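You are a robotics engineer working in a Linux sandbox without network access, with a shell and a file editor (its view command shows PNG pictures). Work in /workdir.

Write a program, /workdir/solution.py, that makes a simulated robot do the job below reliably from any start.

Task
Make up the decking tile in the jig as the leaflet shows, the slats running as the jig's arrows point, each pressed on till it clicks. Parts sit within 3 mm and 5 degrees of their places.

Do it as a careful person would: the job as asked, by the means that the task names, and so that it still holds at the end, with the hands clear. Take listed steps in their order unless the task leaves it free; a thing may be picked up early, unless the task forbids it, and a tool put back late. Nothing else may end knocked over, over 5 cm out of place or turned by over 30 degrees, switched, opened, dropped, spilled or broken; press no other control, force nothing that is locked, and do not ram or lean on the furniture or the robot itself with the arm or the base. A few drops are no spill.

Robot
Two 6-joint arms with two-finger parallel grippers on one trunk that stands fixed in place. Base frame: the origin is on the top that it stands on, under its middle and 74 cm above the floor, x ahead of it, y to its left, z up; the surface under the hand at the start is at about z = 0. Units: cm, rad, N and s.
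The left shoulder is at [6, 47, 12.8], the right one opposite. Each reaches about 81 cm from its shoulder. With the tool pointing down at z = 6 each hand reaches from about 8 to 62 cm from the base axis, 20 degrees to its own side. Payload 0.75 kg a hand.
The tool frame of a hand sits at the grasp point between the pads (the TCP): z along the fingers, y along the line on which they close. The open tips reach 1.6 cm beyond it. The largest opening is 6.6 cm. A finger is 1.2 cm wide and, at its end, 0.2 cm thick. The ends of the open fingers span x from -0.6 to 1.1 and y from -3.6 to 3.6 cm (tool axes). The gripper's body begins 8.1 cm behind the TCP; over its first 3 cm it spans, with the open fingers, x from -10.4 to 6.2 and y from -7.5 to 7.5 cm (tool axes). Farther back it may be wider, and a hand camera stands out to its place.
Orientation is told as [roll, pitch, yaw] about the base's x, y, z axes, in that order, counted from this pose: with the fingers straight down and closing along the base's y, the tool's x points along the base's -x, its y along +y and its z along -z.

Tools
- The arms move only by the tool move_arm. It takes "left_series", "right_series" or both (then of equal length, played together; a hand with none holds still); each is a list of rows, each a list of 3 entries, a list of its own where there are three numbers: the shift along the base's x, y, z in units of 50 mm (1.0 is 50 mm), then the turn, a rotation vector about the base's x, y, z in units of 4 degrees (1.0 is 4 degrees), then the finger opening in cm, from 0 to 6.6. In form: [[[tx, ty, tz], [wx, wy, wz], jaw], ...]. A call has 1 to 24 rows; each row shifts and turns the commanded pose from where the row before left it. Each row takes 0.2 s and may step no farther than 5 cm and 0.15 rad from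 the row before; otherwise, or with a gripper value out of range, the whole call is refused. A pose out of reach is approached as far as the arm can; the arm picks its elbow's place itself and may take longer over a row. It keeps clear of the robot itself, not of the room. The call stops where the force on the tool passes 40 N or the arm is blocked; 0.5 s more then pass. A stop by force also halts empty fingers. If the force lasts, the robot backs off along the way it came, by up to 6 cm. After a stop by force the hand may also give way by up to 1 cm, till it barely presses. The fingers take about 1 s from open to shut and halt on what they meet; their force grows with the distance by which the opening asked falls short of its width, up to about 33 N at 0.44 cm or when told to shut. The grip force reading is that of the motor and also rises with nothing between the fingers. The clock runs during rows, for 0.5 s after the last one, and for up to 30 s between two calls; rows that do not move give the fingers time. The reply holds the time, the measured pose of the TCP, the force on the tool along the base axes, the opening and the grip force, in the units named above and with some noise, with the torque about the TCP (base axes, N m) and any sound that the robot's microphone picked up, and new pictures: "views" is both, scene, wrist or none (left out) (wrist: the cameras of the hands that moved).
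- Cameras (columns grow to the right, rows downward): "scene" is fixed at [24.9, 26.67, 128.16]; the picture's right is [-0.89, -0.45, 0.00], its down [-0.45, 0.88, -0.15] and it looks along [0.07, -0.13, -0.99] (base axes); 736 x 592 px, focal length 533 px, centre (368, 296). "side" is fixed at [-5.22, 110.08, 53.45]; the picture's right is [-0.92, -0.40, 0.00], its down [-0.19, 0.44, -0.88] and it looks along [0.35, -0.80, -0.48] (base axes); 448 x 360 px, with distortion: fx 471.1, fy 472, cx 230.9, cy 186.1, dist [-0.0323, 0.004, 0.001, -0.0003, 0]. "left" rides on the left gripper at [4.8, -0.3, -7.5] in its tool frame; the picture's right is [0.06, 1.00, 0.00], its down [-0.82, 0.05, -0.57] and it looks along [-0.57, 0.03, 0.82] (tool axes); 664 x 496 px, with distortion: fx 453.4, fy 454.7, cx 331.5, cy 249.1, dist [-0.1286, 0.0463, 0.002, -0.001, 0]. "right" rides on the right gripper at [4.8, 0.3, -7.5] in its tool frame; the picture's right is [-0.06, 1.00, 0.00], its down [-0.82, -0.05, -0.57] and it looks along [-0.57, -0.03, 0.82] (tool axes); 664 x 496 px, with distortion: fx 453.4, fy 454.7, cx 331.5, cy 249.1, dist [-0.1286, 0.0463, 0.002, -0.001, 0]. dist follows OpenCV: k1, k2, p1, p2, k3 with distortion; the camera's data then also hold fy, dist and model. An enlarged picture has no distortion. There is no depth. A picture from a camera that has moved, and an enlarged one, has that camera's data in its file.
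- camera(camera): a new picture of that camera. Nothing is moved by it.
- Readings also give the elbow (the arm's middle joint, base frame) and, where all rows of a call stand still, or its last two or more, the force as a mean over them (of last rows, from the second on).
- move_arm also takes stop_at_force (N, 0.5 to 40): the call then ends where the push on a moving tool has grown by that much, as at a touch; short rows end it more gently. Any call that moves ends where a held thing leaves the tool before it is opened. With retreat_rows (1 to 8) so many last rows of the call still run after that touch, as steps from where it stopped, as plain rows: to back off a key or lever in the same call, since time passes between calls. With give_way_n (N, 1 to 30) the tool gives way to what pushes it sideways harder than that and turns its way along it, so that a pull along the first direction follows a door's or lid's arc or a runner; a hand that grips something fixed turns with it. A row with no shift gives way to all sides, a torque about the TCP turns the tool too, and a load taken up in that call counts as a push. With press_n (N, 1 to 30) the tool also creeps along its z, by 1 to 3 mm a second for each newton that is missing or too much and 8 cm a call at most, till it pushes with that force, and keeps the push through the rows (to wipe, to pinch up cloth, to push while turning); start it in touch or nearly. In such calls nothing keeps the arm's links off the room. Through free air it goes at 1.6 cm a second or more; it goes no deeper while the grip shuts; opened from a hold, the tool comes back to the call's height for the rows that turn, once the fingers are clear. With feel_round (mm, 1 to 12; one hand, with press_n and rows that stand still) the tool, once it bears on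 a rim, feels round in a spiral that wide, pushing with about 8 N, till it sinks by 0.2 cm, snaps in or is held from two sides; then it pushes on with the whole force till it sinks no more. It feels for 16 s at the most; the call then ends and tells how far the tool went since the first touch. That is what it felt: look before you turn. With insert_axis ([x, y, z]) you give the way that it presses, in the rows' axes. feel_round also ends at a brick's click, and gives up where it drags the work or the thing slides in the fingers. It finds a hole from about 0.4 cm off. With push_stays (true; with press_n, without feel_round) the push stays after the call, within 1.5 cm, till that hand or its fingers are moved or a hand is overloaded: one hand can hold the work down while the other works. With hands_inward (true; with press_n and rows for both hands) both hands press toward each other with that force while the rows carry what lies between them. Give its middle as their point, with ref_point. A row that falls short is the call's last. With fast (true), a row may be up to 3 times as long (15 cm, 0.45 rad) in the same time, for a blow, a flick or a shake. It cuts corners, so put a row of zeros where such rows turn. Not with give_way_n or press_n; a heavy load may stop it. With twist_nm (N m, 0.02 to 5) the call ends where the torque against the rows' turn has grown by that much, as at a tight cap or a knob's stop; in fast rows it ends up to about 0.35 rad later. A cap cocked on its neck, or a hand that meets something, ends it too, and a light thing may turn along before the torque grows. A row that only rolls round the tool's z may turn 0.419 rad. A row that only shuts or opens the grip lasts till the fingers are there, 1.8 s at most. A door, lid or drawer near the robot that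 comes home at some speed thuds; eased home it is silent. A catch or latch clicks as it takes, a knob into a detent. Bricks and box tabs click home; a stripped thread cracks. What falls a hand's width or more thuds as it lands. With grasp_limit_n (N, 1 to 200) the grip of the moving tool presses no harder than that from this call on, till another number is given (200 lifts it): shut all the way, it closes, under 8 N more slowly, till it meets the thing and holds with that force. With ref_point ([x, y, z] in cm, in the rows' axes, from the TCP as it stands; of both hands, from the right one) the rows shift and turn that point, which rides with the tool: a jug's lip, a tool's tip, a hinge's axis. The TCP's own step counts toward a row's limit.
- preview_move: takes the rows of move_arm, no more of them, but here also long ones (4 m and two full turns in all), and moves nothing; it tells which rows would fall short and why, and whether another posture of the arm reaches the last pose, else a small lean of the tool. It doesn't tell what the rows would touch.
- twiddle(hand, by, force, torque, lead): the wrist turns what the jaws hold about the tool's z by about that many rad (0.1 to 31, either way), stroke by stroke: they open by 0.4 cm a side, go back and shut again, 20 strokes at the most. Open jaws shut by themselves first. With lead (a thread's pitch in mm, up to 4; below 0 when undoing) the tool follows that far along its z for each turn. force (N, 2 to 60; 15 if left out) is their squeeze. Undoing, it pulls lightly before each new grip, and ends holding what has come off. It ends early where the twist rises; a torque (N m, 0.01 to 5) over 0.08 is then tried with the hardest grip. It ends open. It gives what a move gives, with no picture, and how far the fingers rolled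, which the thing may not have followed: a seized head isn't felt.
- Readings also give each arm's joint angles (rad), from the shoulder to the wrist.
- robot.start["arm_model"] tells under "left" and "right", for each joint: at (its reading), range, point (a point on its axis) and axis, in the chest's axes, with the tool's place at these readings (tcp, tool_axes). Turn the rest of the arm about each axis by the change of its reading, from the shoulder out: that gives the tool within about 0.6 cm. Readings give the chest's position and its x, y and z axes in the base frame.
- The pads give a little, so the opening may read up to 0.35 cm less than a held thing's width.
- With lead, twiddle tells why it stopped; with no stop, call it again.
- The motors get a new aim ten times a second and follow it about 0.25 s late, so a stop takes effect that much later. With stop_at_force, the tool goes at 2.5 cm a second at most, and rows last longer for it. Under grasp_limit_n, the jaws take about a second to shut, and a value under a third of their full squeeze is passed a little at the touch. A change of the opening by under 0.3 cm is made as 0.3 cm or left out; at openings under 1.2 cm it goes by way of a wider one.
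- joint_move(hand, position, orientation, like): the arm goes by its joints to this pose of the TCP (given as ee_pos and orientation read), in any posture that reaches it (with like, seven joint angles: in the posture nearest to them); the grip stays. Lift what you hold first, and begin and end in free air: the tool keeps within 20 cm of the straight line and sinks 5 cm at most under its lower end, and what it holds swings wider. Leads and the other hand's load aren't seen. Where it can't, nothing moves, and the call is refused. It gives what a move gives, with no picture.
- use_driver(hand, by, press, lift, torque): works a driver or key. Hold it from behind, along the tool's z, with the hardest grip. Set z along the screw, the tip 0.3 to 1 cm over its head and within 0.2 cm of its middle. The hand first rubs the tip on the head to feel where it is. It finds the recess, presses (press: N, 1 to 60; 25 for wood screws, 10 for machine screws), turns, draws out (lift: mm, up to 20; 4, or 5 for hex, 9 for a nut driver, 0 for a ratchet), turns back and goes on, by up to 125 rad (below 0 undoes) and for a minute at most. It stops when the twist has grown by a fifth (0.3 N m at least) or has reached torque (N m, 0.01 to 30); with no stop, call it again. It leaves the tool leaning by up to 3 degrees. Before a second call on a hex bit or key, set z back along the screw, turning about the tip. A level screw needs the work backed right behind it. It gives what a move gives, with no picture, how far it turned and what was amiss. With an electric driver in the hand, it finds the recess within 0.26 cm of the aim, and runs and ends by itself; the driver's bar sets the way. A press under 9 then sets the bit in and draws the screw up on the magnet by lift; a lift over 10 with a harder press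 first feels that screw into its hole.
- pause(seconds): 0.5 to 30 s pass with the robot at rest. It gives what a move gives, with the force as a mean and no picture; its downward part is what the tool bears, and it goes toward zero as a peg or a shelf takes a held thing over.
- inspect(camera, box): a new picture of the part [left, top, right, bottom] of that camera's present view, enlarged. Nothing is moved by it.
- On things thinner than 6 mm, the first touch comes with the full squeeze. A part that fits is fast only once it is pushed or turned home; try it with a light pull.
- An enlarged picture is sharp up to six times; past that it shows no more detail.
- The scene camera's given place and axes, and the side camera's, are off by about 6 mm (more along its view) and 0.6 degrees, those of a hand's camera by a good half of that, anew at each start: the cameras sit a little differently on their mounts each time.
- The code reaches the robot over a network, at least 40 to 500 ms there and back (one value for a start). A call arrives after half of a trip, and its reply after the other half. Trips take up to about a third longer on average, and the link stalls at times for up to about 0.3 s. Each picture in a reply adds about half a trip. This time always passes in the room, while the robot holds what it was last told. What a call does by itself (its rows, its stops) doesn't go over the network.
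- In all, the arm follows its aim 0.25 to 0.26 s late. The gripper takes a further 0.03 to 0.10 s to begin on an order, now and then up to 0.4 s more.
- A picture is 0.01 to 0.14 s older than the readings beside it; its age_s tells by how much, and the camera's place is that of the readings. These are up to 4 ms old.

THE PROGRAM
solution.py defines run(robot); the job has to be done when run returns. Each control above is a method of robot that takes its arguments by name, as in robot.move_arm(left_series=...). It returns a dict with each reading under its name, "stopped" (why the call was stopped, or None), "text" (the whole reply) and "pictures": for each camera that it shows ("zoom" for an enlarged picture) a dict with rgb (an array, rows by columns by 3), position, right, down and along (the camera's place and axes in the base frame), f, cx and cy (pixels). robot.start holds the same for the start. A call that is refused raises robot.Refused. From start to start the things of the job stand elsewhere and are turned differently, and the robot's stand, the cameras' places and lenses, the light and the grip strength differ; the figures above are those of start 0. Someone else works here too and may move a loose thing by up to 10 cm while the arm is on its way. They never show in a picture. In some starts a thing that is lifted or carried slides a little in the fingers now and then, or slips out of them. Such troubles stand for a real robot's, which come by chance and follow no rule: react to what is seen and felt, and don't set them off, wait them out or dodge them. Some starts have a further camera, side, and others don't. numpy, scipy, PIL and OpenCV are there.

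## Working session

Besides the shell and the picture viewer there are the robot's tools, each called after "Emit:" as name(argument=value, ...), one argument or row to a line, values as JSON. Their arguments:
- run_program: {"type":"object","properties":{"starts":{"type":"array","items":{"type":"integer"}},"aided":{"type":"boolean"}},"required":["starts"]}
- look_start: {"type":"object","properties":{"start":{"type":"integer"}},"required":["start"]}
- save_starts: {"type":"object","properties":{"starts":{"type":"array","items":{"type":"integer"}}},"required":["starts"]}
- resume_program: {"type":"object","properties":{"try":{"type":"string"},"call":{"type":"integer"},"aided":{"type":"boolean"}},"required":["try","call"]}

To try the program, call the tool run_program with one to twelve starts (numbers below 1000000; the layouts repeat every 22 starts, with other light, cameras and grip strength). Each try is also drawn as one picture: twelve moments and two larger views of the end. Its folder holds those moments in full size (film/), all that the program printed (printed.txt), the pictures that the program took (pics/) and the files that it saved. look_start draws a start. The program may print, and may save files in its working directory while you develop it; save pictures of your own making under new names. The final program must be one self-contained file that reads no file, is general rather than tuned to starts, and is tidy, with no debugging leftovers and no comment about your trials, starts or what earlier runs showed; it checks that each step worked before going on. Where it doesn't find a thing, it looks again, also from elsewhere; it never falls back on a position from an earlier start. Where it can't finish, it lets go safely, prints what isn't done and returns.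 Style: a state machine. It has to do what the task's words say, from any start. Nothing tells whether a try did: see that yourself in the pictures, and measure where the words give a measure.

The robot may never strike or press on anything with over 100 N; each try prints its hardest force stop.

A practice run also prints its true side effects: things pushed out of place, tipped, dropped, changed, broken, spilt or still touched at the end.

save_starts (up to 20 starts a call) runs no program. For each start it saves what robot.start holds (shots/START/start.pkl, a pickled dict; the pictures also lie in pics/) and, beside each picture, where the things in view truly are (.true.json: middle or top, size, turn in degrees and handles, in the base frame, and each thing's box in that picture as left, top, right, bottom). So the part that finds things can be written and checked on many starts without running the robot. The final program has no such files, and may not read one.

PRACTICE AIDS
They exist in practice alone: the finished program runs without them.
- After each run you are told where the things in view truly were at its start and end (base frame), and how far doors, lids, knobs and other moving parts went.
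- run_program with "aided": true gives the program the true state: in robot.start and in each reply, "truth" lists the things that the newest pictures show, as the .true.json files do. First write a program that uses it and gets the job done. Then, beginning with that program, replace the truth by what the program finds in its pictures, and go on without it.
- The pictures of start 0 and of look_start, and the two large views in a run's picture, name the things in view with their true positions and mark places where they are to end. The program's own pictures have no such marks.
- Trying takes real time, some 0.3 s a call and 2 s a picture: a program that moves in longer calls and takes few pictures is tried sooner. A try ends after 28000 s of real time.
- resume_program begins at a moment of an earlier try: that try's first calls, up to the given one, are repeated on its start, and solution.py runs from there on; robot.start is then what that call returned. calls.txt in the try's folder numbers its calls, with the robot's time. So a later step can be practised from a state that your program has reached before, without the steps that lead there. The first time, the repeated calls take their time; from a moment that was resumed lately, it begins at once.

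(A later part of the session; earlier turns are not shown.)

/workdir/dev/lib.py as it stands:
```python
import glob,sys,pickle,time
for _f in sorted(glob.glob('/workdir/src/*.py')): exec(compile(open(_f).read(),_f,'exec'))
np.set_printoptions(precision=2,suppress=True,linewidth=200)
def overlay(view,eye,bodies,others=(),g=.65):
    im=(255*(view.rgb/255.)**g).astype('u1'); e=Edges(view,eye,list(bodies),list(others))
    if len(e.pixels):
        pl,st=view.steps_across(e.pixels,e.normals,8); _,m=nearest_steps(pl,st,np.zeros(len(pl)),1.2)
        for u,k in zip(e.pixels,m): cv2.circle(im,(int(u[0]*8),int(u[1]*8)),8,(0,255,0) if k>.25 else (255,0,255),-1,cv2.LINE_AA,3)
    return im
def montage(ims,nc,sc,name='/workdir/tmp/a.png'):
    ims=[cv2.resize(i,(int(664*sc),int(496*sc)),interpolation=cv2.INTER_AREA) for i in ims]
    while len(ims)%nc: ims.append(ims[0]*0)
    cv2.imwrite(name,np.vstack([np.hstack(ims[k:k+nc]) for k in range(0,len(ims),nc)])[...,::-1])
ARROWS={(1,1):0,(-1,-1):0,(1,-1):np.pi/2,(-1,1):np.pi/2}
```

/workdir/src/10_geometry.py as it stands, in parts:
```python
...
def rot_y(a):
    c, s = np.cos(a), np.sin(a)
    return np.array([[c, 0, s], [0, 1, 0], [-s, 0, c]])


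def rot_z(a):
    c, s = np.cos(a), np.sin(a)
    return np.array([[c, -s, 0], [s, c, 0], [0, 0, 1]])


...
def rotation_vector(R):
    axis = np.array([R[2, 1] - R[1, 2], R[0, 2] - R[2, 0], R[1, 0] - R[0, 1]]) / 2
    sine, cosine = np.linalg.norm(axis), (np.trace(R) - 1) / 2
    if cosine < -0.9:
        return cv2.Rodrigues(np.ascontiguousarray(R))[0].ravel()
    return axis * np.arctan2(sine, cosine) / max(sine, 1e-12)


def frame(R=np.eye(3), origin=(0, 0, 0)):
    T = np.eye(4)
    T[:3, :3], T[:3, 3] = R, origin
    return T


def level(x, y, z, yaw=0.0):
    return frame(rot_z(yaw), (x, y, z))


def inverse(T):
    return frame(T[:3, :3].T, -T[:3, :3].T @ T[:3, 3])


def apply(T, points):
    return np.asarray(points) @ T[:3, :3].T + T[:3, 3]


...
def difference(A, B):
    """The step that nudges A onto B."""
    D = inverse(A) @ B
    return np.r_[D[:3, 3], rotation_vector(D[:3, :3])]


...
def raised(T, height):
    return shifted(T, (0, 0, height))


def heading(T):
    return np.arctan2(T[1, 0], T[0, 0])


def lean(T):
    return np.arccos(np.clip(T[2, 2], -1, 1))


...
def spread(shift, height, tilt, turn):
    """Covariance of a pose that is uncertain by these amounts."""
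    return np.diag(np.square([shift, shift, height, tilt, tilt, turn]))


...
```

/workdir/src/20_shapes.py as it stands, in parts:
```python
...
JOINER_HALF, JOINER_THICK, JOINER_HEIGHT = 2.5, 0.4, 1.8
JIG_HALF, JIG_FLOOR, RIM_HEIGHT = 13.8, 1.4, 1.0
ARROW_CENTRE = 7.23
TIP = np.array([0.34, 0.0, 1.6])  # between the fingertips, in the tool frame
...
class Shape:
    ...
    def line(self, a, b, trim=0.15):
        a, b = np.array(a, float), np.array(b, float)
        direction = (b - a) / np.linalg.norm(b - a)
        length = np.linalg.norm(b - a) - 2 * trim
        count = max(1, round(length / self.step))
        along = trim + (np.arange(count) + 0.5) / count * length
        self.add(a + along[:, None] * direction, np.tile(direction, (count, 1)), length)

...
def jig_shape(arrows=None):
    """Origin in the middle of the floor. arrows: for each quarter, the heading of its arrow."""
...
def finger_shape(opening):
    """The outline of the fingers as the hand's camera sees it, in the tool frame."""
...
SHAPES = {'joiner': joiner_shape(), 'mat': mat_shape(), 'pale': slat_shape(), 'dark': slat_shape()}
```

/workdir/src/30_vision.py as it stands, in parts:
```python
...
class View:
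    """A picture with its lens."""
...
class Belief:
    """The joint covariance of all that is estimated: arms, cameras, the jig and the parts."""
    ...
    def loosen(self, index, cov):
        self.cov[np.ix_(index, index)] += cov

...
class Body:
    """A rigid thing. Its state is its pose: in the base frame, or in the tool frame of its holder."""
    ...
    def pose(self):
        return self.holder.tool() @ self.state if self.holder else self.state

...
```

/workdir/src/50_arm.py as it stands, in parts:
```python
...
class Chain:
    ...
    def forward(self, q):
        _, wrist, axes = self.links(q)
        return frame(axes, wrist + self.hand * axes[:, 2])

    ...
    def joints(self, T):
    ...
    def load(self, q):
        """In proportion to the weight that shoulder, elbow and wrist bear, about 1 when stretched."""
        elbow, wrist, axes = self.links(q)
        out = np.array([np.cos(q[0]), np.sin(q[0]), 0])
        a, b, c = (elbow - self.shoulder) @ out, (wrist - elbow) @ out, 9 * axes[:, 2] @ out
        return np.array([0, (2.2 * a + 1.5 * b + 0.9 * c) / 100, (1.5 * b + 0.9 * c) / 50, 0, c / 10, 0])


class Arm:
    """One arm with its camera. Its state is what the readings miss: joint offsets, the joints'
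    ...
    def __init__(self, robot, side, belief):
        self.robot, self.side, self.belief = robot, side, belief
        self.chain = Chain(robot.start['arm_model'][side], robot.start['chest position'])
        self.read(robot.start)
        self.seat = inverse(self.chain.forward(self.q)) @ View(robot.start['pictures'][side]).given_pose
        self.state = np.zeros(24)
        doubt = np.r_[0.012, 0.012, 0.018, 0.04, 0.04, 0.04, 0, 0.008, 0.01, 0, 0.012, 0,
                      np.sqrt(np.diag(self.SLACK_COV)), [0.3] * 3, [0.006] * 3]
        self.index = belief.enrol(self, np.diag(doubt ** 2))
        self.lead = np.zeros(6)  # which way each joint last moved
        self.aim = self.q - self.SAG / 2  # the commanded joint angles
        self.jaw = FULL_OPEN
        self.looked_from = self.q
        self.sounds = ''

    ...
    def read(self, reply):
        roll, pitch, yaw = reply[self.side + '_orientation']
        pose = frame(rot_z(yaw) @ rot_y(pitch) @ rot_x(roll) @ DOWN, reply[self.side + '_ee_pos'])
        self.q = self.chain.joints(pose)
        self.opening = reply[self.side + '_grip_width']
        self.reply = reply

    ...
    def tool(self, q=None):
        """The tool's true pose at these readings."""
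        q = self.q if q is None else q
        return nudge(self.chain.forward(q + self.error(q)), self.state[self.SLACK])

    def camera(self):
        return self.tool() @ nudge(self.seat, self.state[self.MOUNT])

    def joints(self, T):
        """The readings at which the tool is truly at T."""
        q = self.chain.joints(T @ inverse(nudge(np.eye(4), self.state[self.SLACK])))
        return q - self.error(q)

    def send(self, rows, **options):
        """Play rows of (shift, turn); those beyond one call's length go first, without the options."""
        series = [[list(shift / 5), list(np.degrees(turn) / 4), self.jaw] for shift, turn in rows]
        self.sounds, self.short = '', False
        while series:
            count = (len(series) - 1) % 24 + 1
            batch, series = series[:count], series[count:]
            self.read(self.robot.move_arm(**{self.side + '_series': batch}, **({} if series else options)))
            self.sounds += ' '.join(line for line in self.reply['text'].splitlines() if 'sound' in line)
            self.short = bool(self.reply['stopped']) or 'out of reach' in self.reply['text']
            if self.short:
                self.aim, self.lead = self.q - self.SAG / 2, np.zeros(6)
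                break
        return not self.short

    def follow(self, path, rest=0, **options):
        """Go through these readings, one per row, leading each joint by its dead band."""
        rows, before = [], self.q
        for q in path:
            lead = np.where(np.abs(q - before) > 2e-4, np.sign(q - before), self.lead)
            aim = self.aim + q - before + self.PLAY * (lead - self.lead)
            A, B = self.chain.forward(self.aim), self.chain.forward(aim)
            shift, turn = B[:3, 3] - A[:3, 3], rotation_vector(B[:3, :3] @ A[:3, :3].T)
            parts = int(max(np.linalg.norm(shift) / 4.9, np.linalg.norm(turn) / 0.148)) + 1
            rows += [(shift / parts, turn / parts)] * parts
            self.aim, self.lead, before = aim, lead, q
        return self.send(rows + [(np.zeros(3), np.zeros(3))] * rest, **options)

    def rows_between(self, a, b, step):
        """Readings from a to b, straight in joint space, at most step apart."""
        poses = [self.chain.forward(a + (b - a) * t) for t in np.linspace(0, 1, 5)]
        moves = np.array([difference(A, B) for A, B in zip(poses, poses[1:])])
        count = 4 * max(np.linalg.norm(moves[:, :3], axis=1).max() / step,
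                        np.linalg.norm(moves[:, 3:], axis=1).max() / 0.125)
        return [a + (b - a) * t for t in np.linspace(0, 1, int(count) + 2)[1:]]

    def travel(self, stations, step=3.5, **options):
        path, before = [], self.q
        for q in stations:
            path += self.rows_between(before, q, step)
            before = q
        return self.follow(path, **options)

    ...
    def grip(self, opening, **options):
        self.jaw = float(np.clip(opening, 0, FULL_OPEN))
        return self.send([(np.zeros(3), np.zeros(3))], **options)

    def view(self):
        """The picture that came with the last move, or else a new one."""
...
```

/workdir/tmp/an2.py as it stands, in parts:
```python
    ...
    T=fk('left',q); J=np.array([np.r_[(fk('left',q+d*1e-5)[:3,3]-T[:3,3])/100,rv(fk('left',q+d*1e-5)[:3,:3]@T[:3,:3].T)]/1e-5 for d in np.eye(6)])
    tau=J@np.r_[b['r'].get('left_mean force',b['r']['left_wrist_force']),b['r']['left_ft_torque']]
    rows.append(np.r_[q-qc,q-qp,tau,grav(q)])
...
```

View /workdir/start0/pics/000_scene.png

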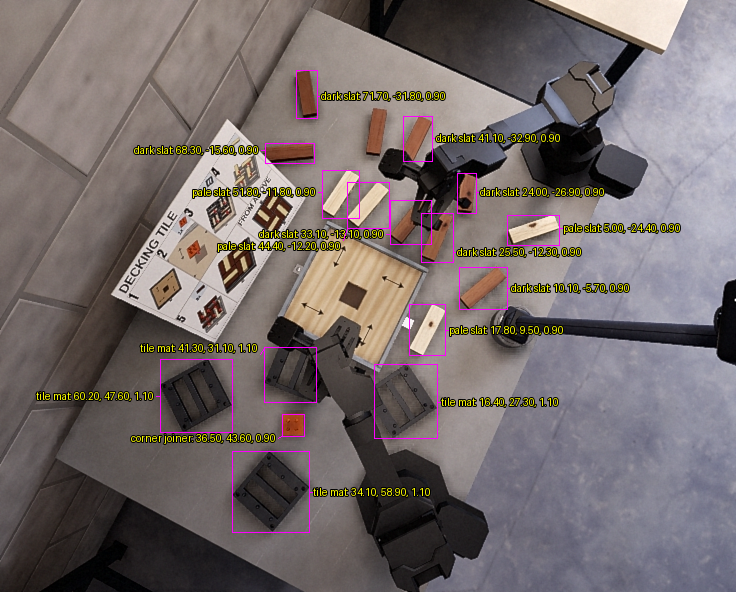

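```bash
cd /workdir; ls runs runs/006_start0 shots/0 shots/0/pics; python -c "
import json
d=json.load(open('shots/0/pics/000_scene.true.json'))
print(type(d)); 
for t in (d if isinstance(d,list) else d.get('things',d)): print(t)
" | cut -c1-300; cat dev/expl.py; cat runs/006_start0/calls.txt | head -5
```

```text
runs:
002_start0
004_start0
005_start0
006_start0

runs/006_start0:
calls.txt
film
film.png
log.pkl
pics
printed.txt
solution.py

shots/0:
pics
start.pkl

shots/0/pics:
000_left.json
000_left.png
000_left.true.json
000_right.json
000_right.png
000_right.true.json
000_scene.json
000_scene.png
000_scene.true.json
000_side.json
000_side.png
000_side.true.json
<class 'dict'>
{'name': 'corner joiner', 'centre': [36.5, 43.6, 0.9], 'size': [5.0, 5.0, 1.8], 'yaw': -63.0, 'tilt': 0, 'foot_top_z': [0.0, 1.8], 'box': [282, 414, 304, 436]}
{'name': 'tile mat', 'centre': [34.1, 58.9, 1.1], 'size': [12.4, 12.4, 2.2], 'yaw': 76.0, 'tilt': 0, 'foot_top_z': [0.0, 2.2], 'box': [232, 451, 309, 532]}
{'name': 'tile mat', 'centre': [16.4, 27.3, 1.1], 'size': [12.4, 12.4, 2.2], 'yaw': -120.0, 'tilt': 0, 'foot_top_z': [0.0, 2.2], 'box': [374, 364, 437, 438]}
{'name': 'tile mat', 'centre': [41.3, 31.1, 1.1], 'size': [12.4, 12.4, 2.2], 'yaw': 5.0, 'tilt': 0, 'foot_top_z': [0.0, 2.2], 'box': [264, 347, 316, 402]}
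{'name': 'tile mat', 'centre': [60.2, 47.6, 1.1], 'size': [12.4, 12.4, 2.2], 'yaw': 56.0, 'tilt': 0, 'foot_top_z': [0.0, 2.2], 'box': [160, 359, 232, 432]}
{'name': 'dark slat', 'centre': [25.5, -12.3, 0.9], 'size': [12.0, 3.6, 1.8], 'yaw': -87.0, 'tilt': 0, 'foot_top_z': [0.0, 1.8], 'box': [421, 213, 453, 262]}
{'name': 'pale slat', 'centre': [5.0, -24.4, 0.9], 'size': [12.0, 3.6, 1.8], 'yaw': -135.0, 'tilt': 0, 'foot_top_z': [0.0, 1.8], 'box': [507, 215, 559, 245]}
{'name': 'dark slat', 'centre': [41.1, -32.9, 0.9], 'size': [12.0, 3.6, 1.8], 'yaw': 91.0, 'tilt': 0, 'foot_top_z': [0.0, 1.8], 'box': [403, 116, 432, 161]}
{'name': 'dark slat', 'centre': [68.3, -15.6, 0.9], 'size': [12.0, 3.6, 1.8], 'yaw': 32.0, 'tilt': 0, 'foot_top_z': [0.0, 1.8], 'box': [265, 143, 314, 163]}
{'name': 'pale slat', 'centre': [51.8, -11.8, 0.9], 'size': [12.0, 3.6, 1.8], 'yaw': -96.0, 'tilt': 0, 'foot_top_z': [0.0, 1.8], 'box': [322, 170, 359, 218]}
{'name': 'dark slat', 'centre': [24.0, -26.9, 0.9], 'size': [12.0, 3.6, 1.8], 'yaw': -71.0, 'tilt': 0, 'foot_top_z': [0.0, 1.8], 'box': [457, 173, 476, 213]}
{'name': 'dark slat', 'centre': [33.1, -13.1, 0.9], 'size': [12.0, 3.6, 1.8], 'yaw': 78.0, 'tilt': 0, 'foot_top_z': [0.0, 1.8], 'box': [390, 200, 431, 244]}
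{'name': 'pale slat', 'centre': [44.4, -12.2, 0.9], 'size': [12.0, 3.6, 1.8], 'yaw': -103.0, 'tilt': 0, 'foot_top_z': [0.0, 1.8], 'box': [347, 182, 389, 228]}
{'name': 'dark slat', 'centre': [10.1, -5.7, 0.9], 'size': [12.0, 3.6, 1.8], 'yaw': 66.0, 'tilt': 0, 'foot_top_z': [0.0, 1.8], 'box': [459, 267, 507, 309]}
{'name': 'dark slat', 'centre': [71.7, -31.8, 0.9], 'size': [12.0, 3.6, 1.8], 'yaw': -54.0, 'tilt': 0, 'foot_top_z': [0.0, 1.8], 'box': [296, 70, 317, 118]}
{'name': 'pale slat', 'centre': [17.8, 9.5, 0.9], 'size': [12.0, 3.6, 1.8], 'yaw': 88.0, 'tilt': 0, 'foot_top_z': [0.0, 1.8], 'box': [409, 304, 445, 355]}
import pickle,numpy as np
from kin import *
class Ex:
    def __init__(s,robot):
        s.robot=robot; s.r=robot.start; s.log=[]
        s.cmd={h:tf(DOWN,np.array(s.r[h+'_ee_pos'])+[0,0,.6]) for h in SH}
        s.jaw={h:6.6 for h in SH}
    def go(s,h,T,jaw=None,step=3.5,tag='',hold=0,**k):
        if jaw is not None: s.jaw[h]=jaw
        q0,q1=ik(h,s.cmd[h]),ik(h,T)
        assert abs(q1[5])<3.03,q1
        n=1
        while True:
            Ts=[fk(h,q0+(q1-q0)*i/n) for i in range(n+1)]
            st=[(b[:3,3]-a[:3,3],rv(b[:3,:3]@a[:3,:3].T)) for a,b in zip(Ts,Ts[1:])]
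            if all(np.linalg.norm(d)<step and np.linalg.norm(w)<.145 for d,w in st): break
            n+=1
        rows=[[list(d/5),list(np.degrees(w)/4),s.jaw[h]] for d,w in st]+[[[0,0,0],[0,0,0],s.jaw[h]]]*hold
        while len(rows)>24:
            s.robot.move_arm(**{h+'_series':rows[:24]}); rows=rows[24:]
        s.r=s.robot.move_arm(**{h+'_series':rows},**k); s.cmd[h]=T.copy()
        s.log.append(dict(h=h,cmd=T.copy(),r=s.r,tag=tag))
        if s.r['stopped']: print('STOP',tag,s.r['stopped'])
        for k in s.r:
            if 'reach' in k: print(tag,k,s.r[k])
        return s.r
    def cam(s,c,tag=''):
        r=s.robot.camera(camera=c); s.log.append(dict(h=c,r=r,tag=tag,cmd=None)); return r
    def save(s): pickle.dump(s.log,open('log.pkl','wb'))
1 5.2 s move_arm
2 7.7 s move_arm
3 11.4 s move_arm
4 14.3 s move_arm
5 17.6 s move_arm
```

```bash
cd /workdir; ls pics tmp runs/002_start0/pics runs/004_start0/pics | head -120
```

```text
pics:

runs/002_start0/pics:
000_left.json
000_left.png
000_right.json
000_right.png
000_scene.json
000_scene.png
000_side.json
000_side.png
001_zoom.json
001_zoom.png
002_zoom.json
002_zoom.png
003_zoom.json
003_zoom.png
004_zoom.json
004_zoom.png
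005_zoom.json
005_zoom.png
006_zoom.json
006_zoom.png
007_zoom.json
007_zoom.png
009_zoom.json
009_zoom.png
010_zoom.json
010_zoom.png

runs/004_start0/pics:
000_left.json
000_left.png
000_right.json
000_right.png
000_scene.json
000_scene.png
000_side.json
000_side.png
070_left.json
070_left.png
072_left.json
072_left.png

tmp:
a.png
an1.py
an2.py
cal.py
cal2.py
col.py
fing.py
leaf.py
m0.png
m12.png
m16.png
m4.png
m8.png
mont.py
show.py
stats.py
t1.py
top.png
true0.pkl
```

```bash
cd /workdir; python -c "
import cv2,glob,numpy as np
ims=[cv2.imread(f) for f in sorted(glob.glob('runs/002_start0/pics/*zoom.png'))]
print([i.shape for i in ims])
ims=[cv2.resize(i,(560,450),interpolation=cv2.INTER_AREA) for i in ims]
cv2.imwrite('tmp/a.png',np.vstack([np.hstack(ims[k:k+3]) for k in (0,3,6)]))
"
```

```text
[(592, 736, 3), (592, 736, 3), (592, 736, 3), (592, 736, 3), (592, 736, 3), (358, 448, 3), (498, 664, 3), (498, 664, 3), (498, 664, 3)]
```

View /workdir/tmp/a.png

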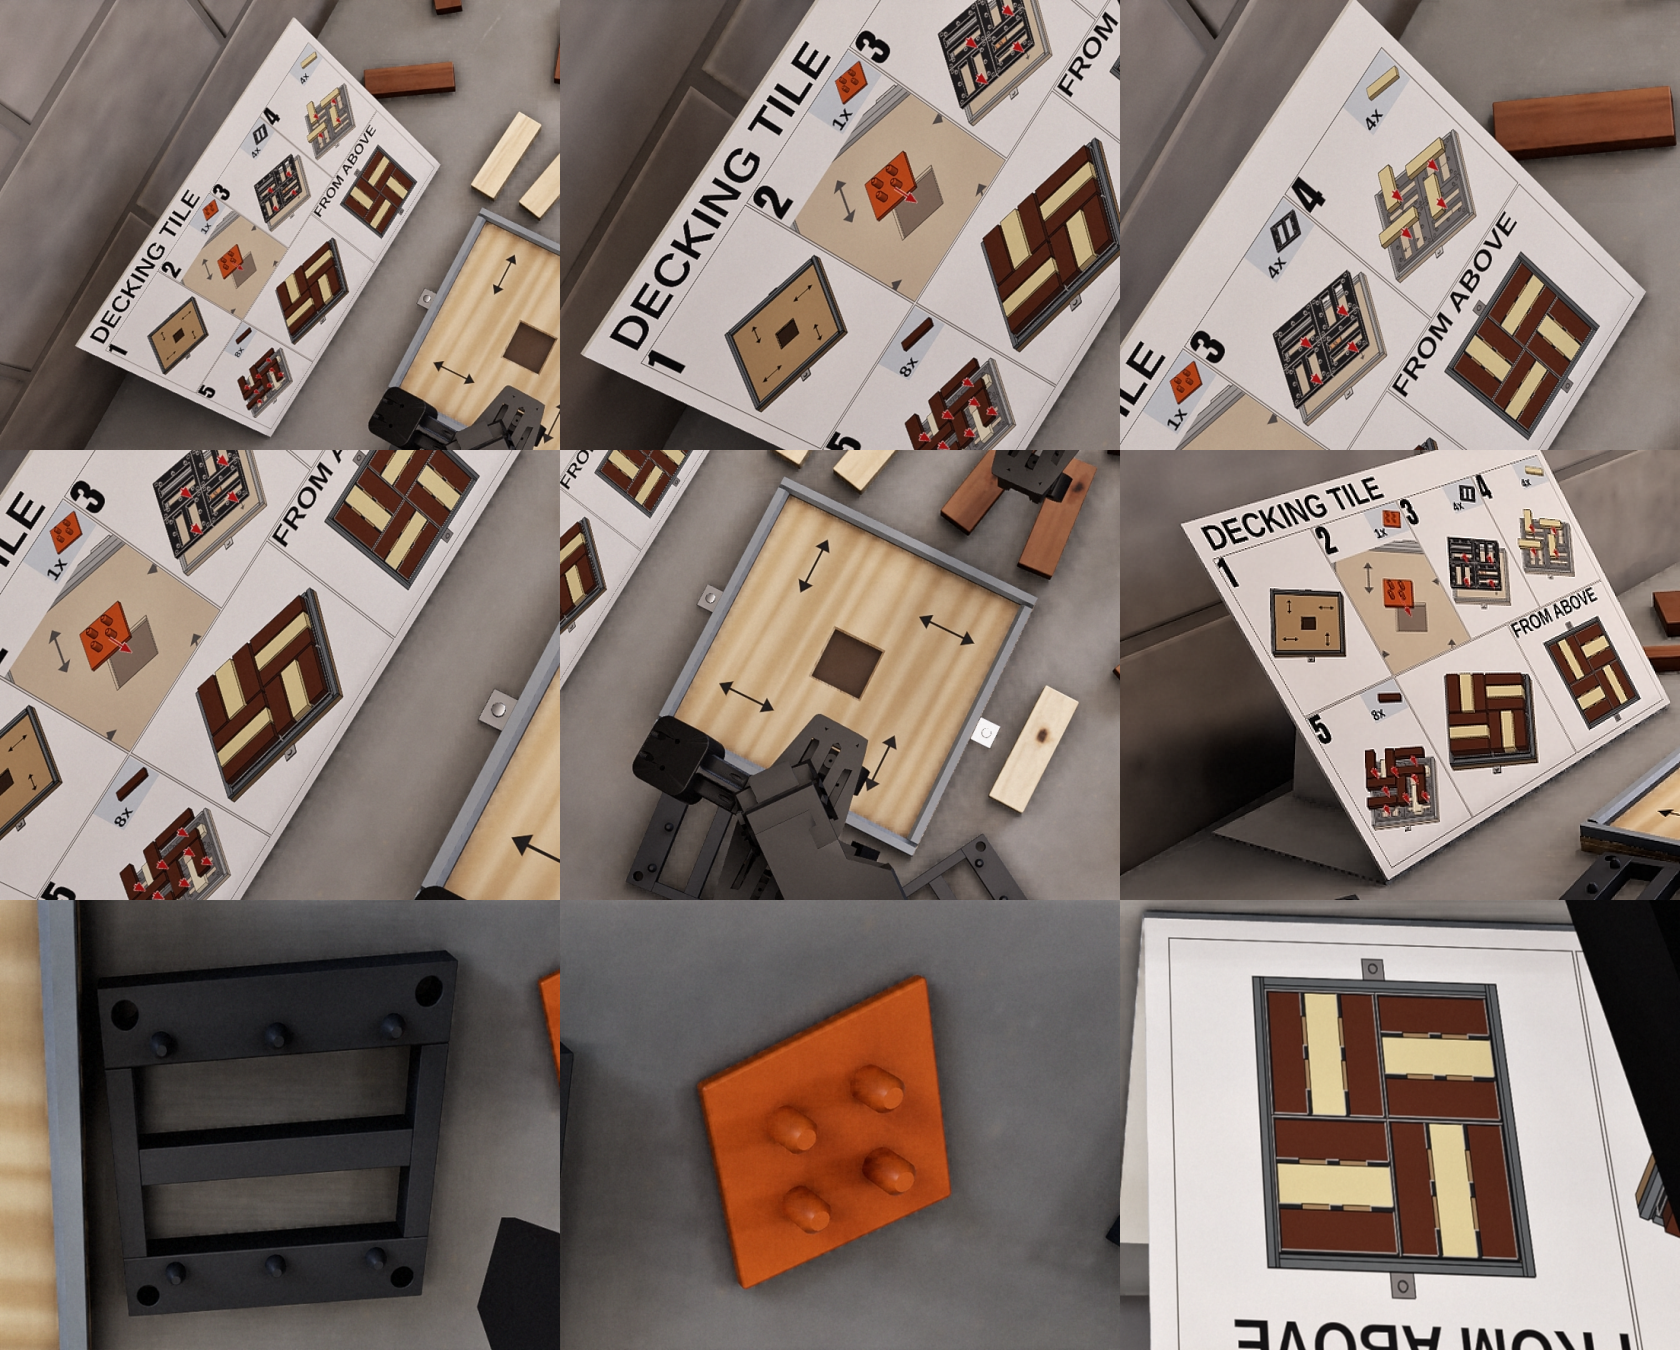

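```bash
cd /workdir; python - <<'E'
import re
s=open('src/50_arm.py').read()
old=s[s.index("    def send(self"):s.index("    def rows_between")]
new='''    def send(self, rows, **options):
        """Play rows of (shift, turn); those beyond one call's length go first, without the options."""
        series = [[list(shift / 5), list(np.degrees(turn) / 4), self.jaw] for shift, turn in rows]
        self.sounds, self.short = '', False
        while series and not self.short:
            count = (len(series) - 1) % 24 + 1
            batch, series = series[:count], series[count:]
            self.read(self.robot.move_arm(**{self.side + '_series': batch}, **({} if series else options)))
            self.sounds += ' '.join(line for line in self.reply['text'].splitlines() if 'sound' in line)
            self.short = bool(self.reply['stopped']) or 'out of reach' in self.reply['text']
        if self.short:
            self.restart()
        return not self.short

    def restart(self):
        """The robot has changed the commanded pose itself: count on from where the arm is."""
        self.lead, self.goal = np.zeros(6), self.q
        self.aim = self.q + self.bias

    def follow(self, path, rest=0, touching=False, **options):
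        """Go through these readings, one per row, leading each joint by its dead band.

        A move that ends in free air also tells how far the joints trail their aim.
        """
        rows = []
        for q in path:
            self.lead = np.where(np.abs(q - self.goal) > 2e-4, np.sign(q - self.goal), self.lead)
            aim = q + self.bias + self.PLAY * self.lead
            A, B = self.chain.forward(self.aim), self.chain.forward(aim)
            shift, turn = B[:3, 3] - A[:3, 3], rotation_vector(B[:3, :3] @ A[:3, :3].T)
            parts = int(max(np.linalg.norm(shift) / 4.9, np.linalg.norm(turn) / 0.148)) + 1
            rows += [(shift / parts, turn / parts)] * parts
            self.aim, self.goal = aim, q
        done = self.send(rows + [(np.zeros(3), np.zeros(3))] * rest, **options)
        if done and not touching:
            self.bias, self.goal = self.aim - self.q - self.PLAY * self.lead, self.q
        return done

'''
s=s.replace(old,new)
s=s.replace("""        self.lead = np.zeros(6)  # which way each joint last moved
        self.aim = self.q - self.SAG / 2  # the commanded joint angles
""","""        self.bias = -self.SAG
        self.restart()
""")
open('src/50_arm.py','w').write(s)
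s=open('src/20_shapes.py').read().replace("13.8, 1.4, 1.0","13.8, 1.45, 1.0"); open('src/20_shapes.py','w').write(s)
E
cat >> dev/lib.py <<'E'
import os,io
class Rec:
    """counts calls, keeps the replies"""
    def __init__(s,robot,n=0):
        s._r=robot; s.n=n; s.start=robot.start; s.Refused=robot.Refused; s.log=[]
    def __getattr__(s,name):
        f=getattr(s._r,name)
        def call(**k):
            r=f(**k); s.n+=1
            s.log.append((s.n,name,k,{a:b for a,b in r.items() if a!='pictures'})); return r
        return call
def save_state(robot,obj,name):
    class P(pickle.Pickler):
        def persistent_id(s,o): return 'robot' if o is robot else None
    with open(name,'wb') as f: P(f).dump(obj)
def load_state(robot,name):
    class U(pickle.Unpickler):
        def persistent_load(s,i): return robot
    return U(open(name,'rb')).load()
def mm(d): return np.round(np.r_[d[:3]*10,np.degrees(d[3:])],2)
def show(T): return np.round(np.r_[T[:3,3],np.degrees([heading(T),lean(T)])],2)
def hand(x,y,z,yaw=0,pitch=0):
    return frame(rot_z(yaw)@rot_y(pitch)@DOWN,(x,y,z))@frame(origin=-TIP)
E
cat > dev/ex1.py <<'E'
from lib import *
class X:
    def __init__(s,robot):
        s.R=robot; s.B=B=Belief(); s.L=Arm(robot,'left',B); s.Rt=Arm(robot,'right',B); s.k=0
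        s.jig=Body(B,'jig',jig_shape(ARROWS),level(38.5,9.5,1.45),spread(1,.05,.002,.02))
        s.fing=Body(B,'f',finger_shape(6.6),np.eye(4),np.zeros((6,6)))
        s.parts=[]
    def part(s,kind,x,y,yaw):
        b=Body(s.B,kind,SHAPES[kind],level(x,y,0,np.radians(yaw)),spread(.3,.01,.001,.04)); s.parts.append(b); return b
    def look(s,a,bodies,seek=(),tag=''):
        v=a.view(); T0=[inverse(a.camera())@b.pose for b in bodies]
        oth=[b for b in s.parts+[s.jig] if b not in bodies]
        r=fit(v,a,bodies,oth,seek); s.k+=1
        print(' look',s.k,tag,'#',s.R.n,*[(b.kind,np.round(r[b],2).tolist(),mm(difference(T,inverse(a.camera())@b.pose)).tolist()) for b,T in zip(bodies,T0)])
        cv2.imwrite('ov%03d.png'%s.k,overlay(v,a,bodies,oth)[...,::-1]); return r
    def go(s,a,T,tag='',line=False,**k):
        if line: a.line(T,**k)
        else: a.travel([a.joints(T)],**k)
        print('go',tag,'miss(base)',np.round(10*(apply(a.tool(),TIP)-apply(T,TIP)),1),mm(difference(T,a.tool()))[3:],'F',a.reply[a.side+'_wrist_force'],a.reply['stopped'] or '',a.sounds)
    def calib(s,a,yaws):
        for i,(x,y,z,yaw,p) in enumerate(yaws):
            J=s.jig.pose; s.go(a,hand(J[0,3]+x,J[1,3]+y,z,np.radians(yaw),np.radians(p)),'cal',rest=2,views='wrist')
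            if i==0:
                pic=a.reply['pictures'][a.side]; v=View(pic); s.fing.holder=a; s.fing.shape=finger_shape(a.opening)
                print(fit(v,a,[s.fing],seek=[[s.fing]]).values())
            s.look(a,[s.jig],[[s.jig]])
        print('offsets',a.state[:6]*1e3,'jig',show(s.jig.pose))
    def settle(s,a,T,part=np.eye(4),tol=(.06,.06,.08,.015,.015,.01)):
        n=s.R.n; m=a.settle(T,part,np.array(tol)); print('settle',round(m,2),'calls',s.R.n-n,mm(difference(T,a.tool()@part)))
    def take(s,a,b,G,opening,limit=200):
        a.jaw=opening
        s.go(a,raised(b.pose@G,9),'over',rest=2,views='wrist'); s.look(a,[b],[[b]])
        s.go(a,raised(b.pose@G,3),'near',line=True,rest=2,views='wrist'); s.look(a,[b],[[b]])
        s.go(a,raised(b.pose@G,.3),'down',line=True)
        s.settle(a,b.pose@G,tol=(.1,.1,.06,.02,.02,.02))
        a.grip(0,grasp_limit_n=limit,views='wrist'); print('grip',a.opening,a.reply[a.side+'_finger_force'],a.reply['stopped'])
        s.B.loosen(b.index,spread(.1,.02,.005,.03)); s.look(a,[b],[[b]],'gripped')
        b.put(inverse(a.tool())@b.pose,spread(.08,.04,.02,.01),a)
        print('in hand',mm(difference(inverse(G),b.state)))
        s.go(a,raised(a.tool(),6),'lift',line=True,step=2,rest=2,views='wrist'); s.look(a,[b],[[b]],'lifted'); print(a.opening)
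    def ck(s,name):
        for a in (s.L,s.Rt): a.reply={k:(v if k!='pictures' else {}) for k,v in a.reply.items()}
        save_state(s.R,s,name+'.pkl'); print('CHECKPOINT',name,s.R.n); pickle.dump(s.R.log,open('log.pkl','wb'))
def run(robot):
    R=Rec(robot); x=X(R); a=x.L
    x.go(x.Rt,hand(25,-60,25),'park')
    x.calib(a,[(-3,3,18,0,0),(0,0,12,-70,0),(0,0,12,60,0),(0,0,9,-130,0),(0,0,8,0,-25)])
    j=x.part('joiner',36.5,43.6,27)
    mats=[x.part('mat',41.3,31.1,95),x.part('mat',16.4,27.3,-30),x.part('mat',60.2,47.6,146),x.part('mat',34.1,58.9,166)]
    G=hand(0,0,.08)
    x.take(a,j,G,6.6,15)
    goal=x.jig.pose
    x.go(a,raised(goal,5)@inverse(j.state),'carry',rest=2,views='wrist'); x.look(a,[j,x.jig],[[j],[x.jig]])
    goal=x.jig.pose
    x.go(a,raised(goal,1)@inverse(j.state),'low',line=True,rest=2,views='wrist'); x.look(a,[j,x.jig],[[j],[x.jig]])
    goal=x.jig.pose
    x.settle(a,raised(goal,.1),j.state)
    a.grip(5.7); print(a.reply['text'])
    j.put(raised(goal,-.4),spread(.1,.1,.02,.03))
    x.go(a,raised(a.tool(),4),'up',line=True,rest=2,views='wrist'); x.look(a,[j,x.jig],[[j]]); print('joiner',mm(difference(x.jig.pose,j.pose)))
    x.ck('joiner')
    m=mats[0]; G=hand(0,1.2,.35,-np.pi/2)
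    x.take(a,m,G,4.0)
    G0=level(6.25,6.25,0,0)
    goal=lambda:x.jig.pose@G0
    x.go(a,raised(goal(),5)@inverse(m.state),'carry',rest=2,views='wrist'); x.look(a,[m,x.jig,j],[[m],[x.jig,j]])
    x.go(a,raised(goal(),2)@inverse(m.state),'low',line=True,rest=2,views='wrist'); x.look(a,[m,x.jig,j],[[m]])
    x.settle(a,raised(goal(),1.7),m.state,(.06,.06,.1,.015,.015,.006))
    x.ck('mat_above')
    for h in (1.2,.8,.4,0):
        x.go(a,raised(goal(),h)@inverse(m.state),'in %g'%h,line=True,touching=True,rest=2,views='wrist'); x.look(a,[m,x.jig]); print(mm(difference(goal(),m.pose)))
    a.grip(3.0); print(a.reply['text'])
    m.put(m.pose,spread(.1,.2,.03,.02))
    x.go(a,raised(a.tool(),5),'up',line=True,rest=2,views='wrist'); x.look(a,[m,x.jig],[[m]]); print('mat',mm(difference(goal(),m.pose)))
    x.ck('mat')
E
cat > solution.py <<'E'
import sys; sys.path.insert(0,'/workdir/dev')
from ex1 import run
E
```

```text
(no output)
```

Emit:
run_program(
  starts=[0],
)

```text
start 0: the program ran to its end; ended at 89 s after 33 calls; force stops 0; side effects: none; picture: runs/007_start0/film.png
truly, at the start (base frame, cm): corner joiner middle [36.5, 43.6, 0.9], turned -63.0 degrees; tile mat middle [34.1, 58.9, 1.1], turned 76.0 degrees; tile mat middle [16.4, 27.3, 1.1], turned -120.0 degrees; tile mat middle [41.3, 31.1, 1.1], turned 5.0 degrees; tile mat middle [60.2, 47.6, 1.1], turned 56.0 degrees; dark slat middle [25.5, -12.3, 0.9], turned -87.0 degrees; pale slat middle [5.0, -24.4, 0.9], turned -135.0 degrees; dark slat middle [41.1, -32.9, 0.9], turned 91.0 degrees; dark slat middle [68.3, -15.6, 0.9], turned 32.0 degrees; pale slat middle [51.8, -11.8, 0.9], turned -96.0 degrees; dark slat middle [24.0, -26.9, 0.9], turned -71.0 degrees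; dark slat middle [33.1, -13.1, 0.9], turned 78.0 degrees; pale slat middle [44.4, -12.2, 0.9], turned -103.0 degrees; dark slat middle [10.1, -5.7, 0.9], turned 66.0 degrees; dark slat middle [71.7, -31.8, 0.9], turned -54.0 degrees; pale slat middle [17.8, 9.5, 0.9], turned 88.0 degrees
truly, at the end (base frame, cm): corner joiner middle [37.5, 10.0, 1.8], turned -90.0 degrees; tile mat middle [34.1, 58.9, 1.1], turned 76.0 degrees; tile mat middle [16.4, 27.3, 1.1], turned -120.0 degrees; tile mat middle [47.8, 34.3, 1.1], turned 22.0 degrees; tile mat middle [60.2, 47.6, 1.1], turned 56.0 degrees; dark slat middle [25.5, -12.3, 0.9], turned -87.0 degrees; pale slat middle [5.0, -24.4, 0.9], turned -135.0 degrees; dark slat middle [41.1, -32.9, 0.9], turned 91.0 degrees; dark slat middle [68.3, -15.6, 0.9], turned 32.0 degrees; pale slat middle [51.8, -11.8, 0.9], turned -96.0 degrees; dark slat middle [24.0, -26.9, 0.9], turned -71.0 degrees; dark slat middle [33.1, -13.1, 0.9], turned 78.0 degrees; pale slat middle [44.4, -12.2, 0.9], turned -103.0 degrees; dark slat middle [10.1, -5.7, 0.9], turned 66.0 degrees; dark slat middle [71.7, -31.8, 0.9], turned -54.0 degrees; pale slat middle [17.8, 9.5, 0.9], turned 88.0 degrees
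) [ 0.4 -0.3 -0.8] [-0.32 -0.34 -0.23] F [2.2, -1.6, 3.3]  
 look 18  # 26 ('mat', [0.07, 72.0], [0.06, -0.02, 0.06, -0.03, 0.3, 0.07]) ('jig', [0.99, 24.63], [0.18, -0.14, 0.5, 0.01, 0.02, 0.02]) ('joiner', [0.0, 0.0], [0.18, -0.14, 0.49, 0.01, 0.02, 0.02])
settle 0.86 calls 1 [-0.29 -0.19  0.08 -0.32  0.14 -0.29]
CHECKPOINT mat_above 27
go in 1.2 miss(base) [0.  1.1 0.4] [ 0.16  0.34 -0.27] F [0.5, 0.0, 4.2]  
 look 19  # 28 ('mat', [0.11, 73.99], [-0.11, -0.24, -0.18, -0.04, 0.58, -0.08]) ('jig', [1.0, 23.22], [-0.1, -0.05, -0.03, 0.04, 0.01, -0.01])
[ 0.08  0.89 12.16  0.26  0.73  0.2 ]
go in 0.8 miss(base) [-0.6  1.3 -0.6] [ 0.17  0.37 -0.22] F [8.0, -5.6, -1.3]  
 look 20  # 29 ('mat', [0.05, 72.98], [-0.06, 0.08, 0.04, 0.07, -0.02, -0.17]) ('jig', [1.0, 22.27], [-0.28, -0.02, 0.11, -0.02, 0.09, -0.01])
[-0.37  1.42  7.38  0.47  0.05  0.06]
go in 0.4 miss(base) [-0.6  0.7 -1.5] [ 0.34  0.39 -0.33] F [-1.6, 1.0, 2.6]  
 look 21  # 30 ('mat', [0.04, 71.99], [0.01, -0.01, -0.0, 0.0, -0.01, 0.02]) ('jig', [0.9, 19.34], [0.26, -0.05, 0.25, -0.02, 0.01, 0.01])
[-0.79  0.71  2.18  0.4   0.33  0.35]
go in 0 miss(base) [-0.6  0.7  0.9] [ 0.21  0.29 -0.34] F [1.5, -1.6, 3.6]  
 look 22  # 31 ('mat', [0.04, 71.98], [0.02, -0.03, -0.0, 0.01, 0.0, 0.03]) ('jig', [0.95, 18.36], [0.09, -0.0, 0.12, -0.01, -0.01, 0.01])
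[-0.64  0.62  0.71  0.31  0.23  0.37]
time_s: 85.7
left_ee_pos: [43.85, 17.64, 3.25]
left_orientation: [-0.035, 0.01, -1.521]
left_wrist_force: [-2.1, 1.2, 1.8]
left_mean force: [-0.92, 0.54, 2.12]
left_ft_torque: [0.02, -0.05, -0.04]
left_grip_width: 3.01
left_finger_force: 0.0
left_joint angles: [0.654, 0.562, 0.0, 1.415, 0.014, 1.199, -0.871]
left_elbow: [22.69, 34.21, 34.99]
right_ee_pos: [25.12, -59.75, 26.7]
right_orientation: [-0.017, -0.016, 0.002]
right_wrist_force: [0.2, 1.1, -0.5]
right_mean force: [0.49, -0.12, -0.11]
right_ft_torque: [0.05, 0.0, -0.03]
right_grip_width: 6.61
right_finger_force: 0.0
right_joint angles: [-0.583, -0.433, 0.0, 1.866, -0.005, 1.686, -0.585]
right_elbow: [0.01, -43.09, 42.51]
left joints allow a turn about the tool's z of: [2.094, -3.84]
chest position: [0.02, 0.01, 12.79]
chest axes: [[1.0, 0.0, 0.0], [0.0, 1.0, 0.0], [0.0, 0.0, 1.0]]
go up miss(base) [-0.5  1.6 -1.6] [ 0.49  0.38 -0.26] F [0.5, 0.2, -5.8]  
 look 23  # 33 ('mat', [0.16, 146.74], [-0.57, -0.26, -1.54, -0.19, 1.43, -0.08]) ('jig', [0.93, 141.7], [-0.14, -0.24, -0.32, 0.01, 0.02, 0.0])
mat [-1.28  1.22 -1.5   0.11  1.87  0.12]
CHECKPOINT mat 33
```

```bash
cd /workdir; cut -c1-260 runs/007_start0/printed.txt | grep -v "^left_\|^right_\|^chest" | head -70; cat > dev/ov.py <<'E'
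import sys,glob,cv2,numpy as np
run=glob.glob('/workdir/runs/%s*'%sys.argv[1])[0]; ks=sys.argv[2].split(','); nc=int(sys.argv[3]) if len(sys.argv)>3 else 3; sc=float(sys.argv[4]) if len(sys.argv)>4 else .7
ims=[]
for k in ks:
    f=glob.glob('%s/ov%03d*'%(run,int(k)))[0] if k.isdigit() else glob.glob('%s/pics/%03d_*png'%(run,int(k[1:])))[0]
    im=cv2.imread(f)
    if not k.isdigit(): im=(255*(im/255.)**.65).astype('u1')
    im=cv2.resize(im,(int(664*sc),int(496*sc)),interpolation=cv2.INTER_AREA); cv2.putText(im,k,(5,20),0,.6,(0,255,255),2); ims.append(im)
while len(ims)%nc: ims.append(ims[0]*0)
cv2.imwrite('/workdir/tmp/a.png',np.vstack([np.hstack(ims[k:k+nc]) for k in range(0,len(ims),nc)]))
E
python dev/ov.py 007 6,7,8,9,11,12,13,14,16 3 .75
```

```text
go park miss(base) [-0.2  2.3  1.1] [ 0.69 -0.69 -0.23] F [4.2, -2.7, 3.9]  
go cal miss(base) [ 1.6 -2.5 -4. ] [ 0.   0.4 -0. ] F [1.7, -2.1, 2.4]  
dict_values([(np.float64(0.9850301153293547), np.float64(70.48660023141848))])
 look 1  # 2 ('jig', [0.91, 376.0], [-14.23, 8.23, -0.76, -0.23, 1.69, 2.06])
go cal miss(base) [1.6 0.3 2.8] [-0.84 -0.25 -0.03] F [-4.1, 3.6, 0.2]  
 look 2  # 3 ('jig', [0.93, 311.18], [-0.84, -0.12, -0.16, -0.23, 0.25, -0.02])
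go cal miss(base) [-0.6  0.5 -2.8] [-0.59  1.13 -0.12] F [9.7, -10.0, 1.7]  
 look 3  # 4 ('jig', [0.95, 305.0], [0.04, 0.63, -0.09, 0.27, -0.19, 0.05])
go cal miss(base) [ 1.2  1.  -1.4] [-0.44  1.47  0.21] F [2.5, -2.3, 3.2]  
 look 4  # 6 ('jig', [1.0, 280.09], [-0.4, 0.06, -0.03, -0.03, 0.14, -0.01])
go cal miss(base) [0.4 0.6 0.4] [-0.32  1.32 -0.56] F [6.0, -8.2, -1.2]  
 look 5  # 7 ('jig', [0.85, 244.19], [0.42, 0.25, 0.12, 0.01, -0.01, 0.12])
offsets [ -3.88   1.11  -2.36  26.57 -19.39  26.55] jig [38.08 10.29  1.45  0.41  0.01]
go over miss(base) [-0.1 -0.3  0.3] [-0.68 -0.78  0.32] F [7.0, -0.8, -1.7]  
 look 6  # 8 ('joiner', [0.98, 95.41], [4.5, -0.19, 1.47, -0.13, -0.16, 0.6])
go near miss(base) [ 0.4  0.  -2.2] [-0.02  0.23 -0.29] F [0.6, -0.7, 4.0]  
 look 7  # 9 ('joiner', [0.92, 132.27], [-0.04, 0.03, 0.27, -0.12, -0.09, 0.05])
go down miss(base) [0.8 0.5 1.4] [-0.18  0.17  0.21] F [0.6, -0.2, 4.5]  
settle 0.65 calls 1 [-0.37  0.64  0.39 -0.33  0.59  0.34]
grip 4.93 12.7 None
 look 8 gripped # 12 ('joiner', [0.96, 120.94], [0.54, -0.22, -0.08, -0.12, -0.0, 0.04])
in hand [ 1.02  0.08  1.15 -0.3  -0.69  0.15]
go lift miss(base) [-0.6 -0.7  0.5] [ 0.31 -0.13 -0.39] F [0.2, 0.2, -5.9]  
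 look 9 lifted # 13 ('joiner', [0.87, 120.92], [0.0, 0.0, -0.04, -0.02, 0.16, -0.02])
4.93
go carry miss(base) [-0.6  1.6 -1.5] [-0.42  0.31  0.01] F [-8.0, 7.8, -1.4]  
 look 10  # 14 ('joiner', [0.83, 120.89], [-0.0, 0.0, 0.01, 0.02, 0.06, -0.04]) ('jig', [0.8, 152.57], [0.41, -0.03, 0.26, 0.03, -0.09, 0.03])
go low miss(base) [ 1.4 -0.2  0.9] [-0.23  0.18  0.11] F [-0.3, 0.5, 3.5]  
 look 11  # 15 ('joiner', [0.95, 120.9], [-0.03, -0.01, 0.03, -0.0, 0.02, -0.0]) ('jig', [0.86, 107.88], [-0.36, 0.13, -0.17, -0.02, -0.13, 0.02])
settle 0.55 calls 1 [ 0.33  0.06 -0.19 -0.45  0.02  0.17]
time_s: 53.6
left joints allow a turn about the tool's z of: [3.84, -2.094]
go up miss(base) [-1.1 -0.5 -1.1] [0.07 0.25 0.47] F [0.1, -0.4, -5.2]  
 look 12  # 18 ('joiner', [0.95, 122.51], [0.25, -0.09, -0.43, -0.18, -0.44, -0.09]) ('jig', [0.85, 199.94], [0.06, 0.36, 0.04, -0.02, -0.0, -0.14])
joiner [ 0.19 -0.45 -4.47 -0.16 -0.44  0.05]
CHECKPOINT joiner 18
go over miss(base) [-0.3  1.2  0.8] [ 0.28 -0.72 -0.32] F [6.7, -2.6, 0.2]  
 look 13  # 19 ('mat', [0.32, 219.25], [2.64, -1.38, 0.79, -0.01, -0.01, 0.51])
go near miss(base) [ 0.1 -1.2 -0.5] [-0.26  0.3   0.08] F [0.9, -1.0, 3.6]  
 look 14  # 20 ('mat', [0.18, 187.9], [-0.44, 0.61, -0.44, 0.05, -0.03, 0.03])
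go down miss(base) [0.3 0.3 0.5] [-0.12  0.15 -0.12] F [1.6, -1.5, 4.2]  
settle 0.64 calls 1 [ 0.12  0.56  0.38 -0.22  0.22 -0.11]
grip 0.0 25.2 None
 look 15 gripped # 23 ('mat', [0.06, 72.0], [0.09, 0.18, -0.13, 0.04, -0.03, 0.05])
in hand [-0.99 -0.63  1.86 -0.53  0.13  0.06]
go lift miss(base) [-2.4 -0.3  1.5] [0.27 0.1  0.04] F [-0.6, -0.1, -5.3]  
 look 16 lifted # 24 ('mat', [0.21, 72.0], [-0.57, -0.03, 0.04, -0.12, -0.06, 0.2])
0.0
go carry miss(base) [ 1.6 -0.6 -1.4] [-0.69  0.42  0.18] F [-7.3, 5.2, -0.5]  
 look 17  # 25 ('mat', [0.07, 71.98], [-0.08, -0.1, -0.04, -0.01, -0.55, -0.03]) ('jig', [1.0, 32.4], [-0.28, -0.68, 0.56, -0.1, 0.05, 0.02]) ('joiner', [0.0, 0.0], [-0.28, -0.68, 0.56, -0.1, 0.05, 0.02])
go low miss(base) [ 0.4 -0.3 -0.8] [-0.32 -0.34 -0.23] F [2.2, -1.6, 3.3]  
 look 18  # 26 ('mat', [0.07, 72.0], [0.06, -0.02, 0.06, -0.03, 0.3, 0.07]) ('jig', [0.99, 24.63], [0.18, -0.14, 0.5, 0.01, 0.02, 0.02]) ('joiner', [0.0, 0.0], [0.18, -0.14, 0.49, 0.01, 0.02, 0.02])
settle 0.86 calls 1 [-0.29 -0.19  0.08 -0.32  0.14 -0.29]
CHECKPOINT mat_above 27
go in 1.2 miss(base) [0.  1.1 0.4] [ 0.16  0.34 -0.27] F [0.5, 0.0, 4.2]  
 look 19  # 28 ('mat', [0.11, 73.99], [-0.11, -0.24, -0.18, -0.04, 0.58, -0.08]) ('jig', [1.0, 23.22], [-0.1, -0.05, -0.03, 0.04, 0.01, -0.01])
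[ 0.08  0.89 12.16  0.26  0.73  0.2 ]
go in 0.8 miss(base) [-0.6  1.3 -0.6] [ 0.17  0.37 -0.22] F [8.0, -5.6, -1.3]  
 look 20  # 29 ('mat', [0.05, 72.98], [-0.06, 0.08, 0.04, 0.07, -0.02, -0.17]) ('jig', [1.0, 22.27], [-0.28, -0.02, 0.11, -0.02, 0.09, -0.01])
[-0.37  1.42  7.38  0.47  0.05  0.06]
go in 0.4 miss(base) [-0.6  0.7 -1.5] [ 0.34  0.39 -0.33] F [-1.6, 1.0, 2.6]  
 look 21  # 30 ('mat', [0.04, 71.99], [0.01, -0.01, -0.0, 0.0, -0.01, 0.02]) ('jig', [0.9, 19.34], [0.26, -0.05, 0.25, -0.02, 0.01, 0.01])
[-0.79  0.71  2.18  0.4   0.33  0.35]
go in 0 miss(base) [-0.6  0.7  0.9] [ 0.21  0.29 -0.34] F [1.5, -1.6, 3.6]  
 look 22  # 31 ('mat', [0.04, 71.98], [0.02, -0.03, -0.0, 0.01, 0.0, 0.03]) ('jig', [0.95, 18.36], [0.09, -0.0, 0.12, -0.01, -0.01, 0.01])
[-0.64  0.62  0.71  0.31  0.23  0.37]
time_s: 85.7
left joints allow a turn about the tool's z of: [2.094, -3.84]
go up miss(base) [-0.5  1.6 -1.6] [ 0.49  0.38 -0.26] F [0.5, 0.2, -5.8]  
 look 23  # 33 ('mat', [0.16, 146.74], [-0.57, -0.26, -1.54, -0.19, 1.43, -0.08]) ('jig', [0.93, 141.7], [-0.14, -0.24, -0.32, 0.01, 0.02, 0.0])
```

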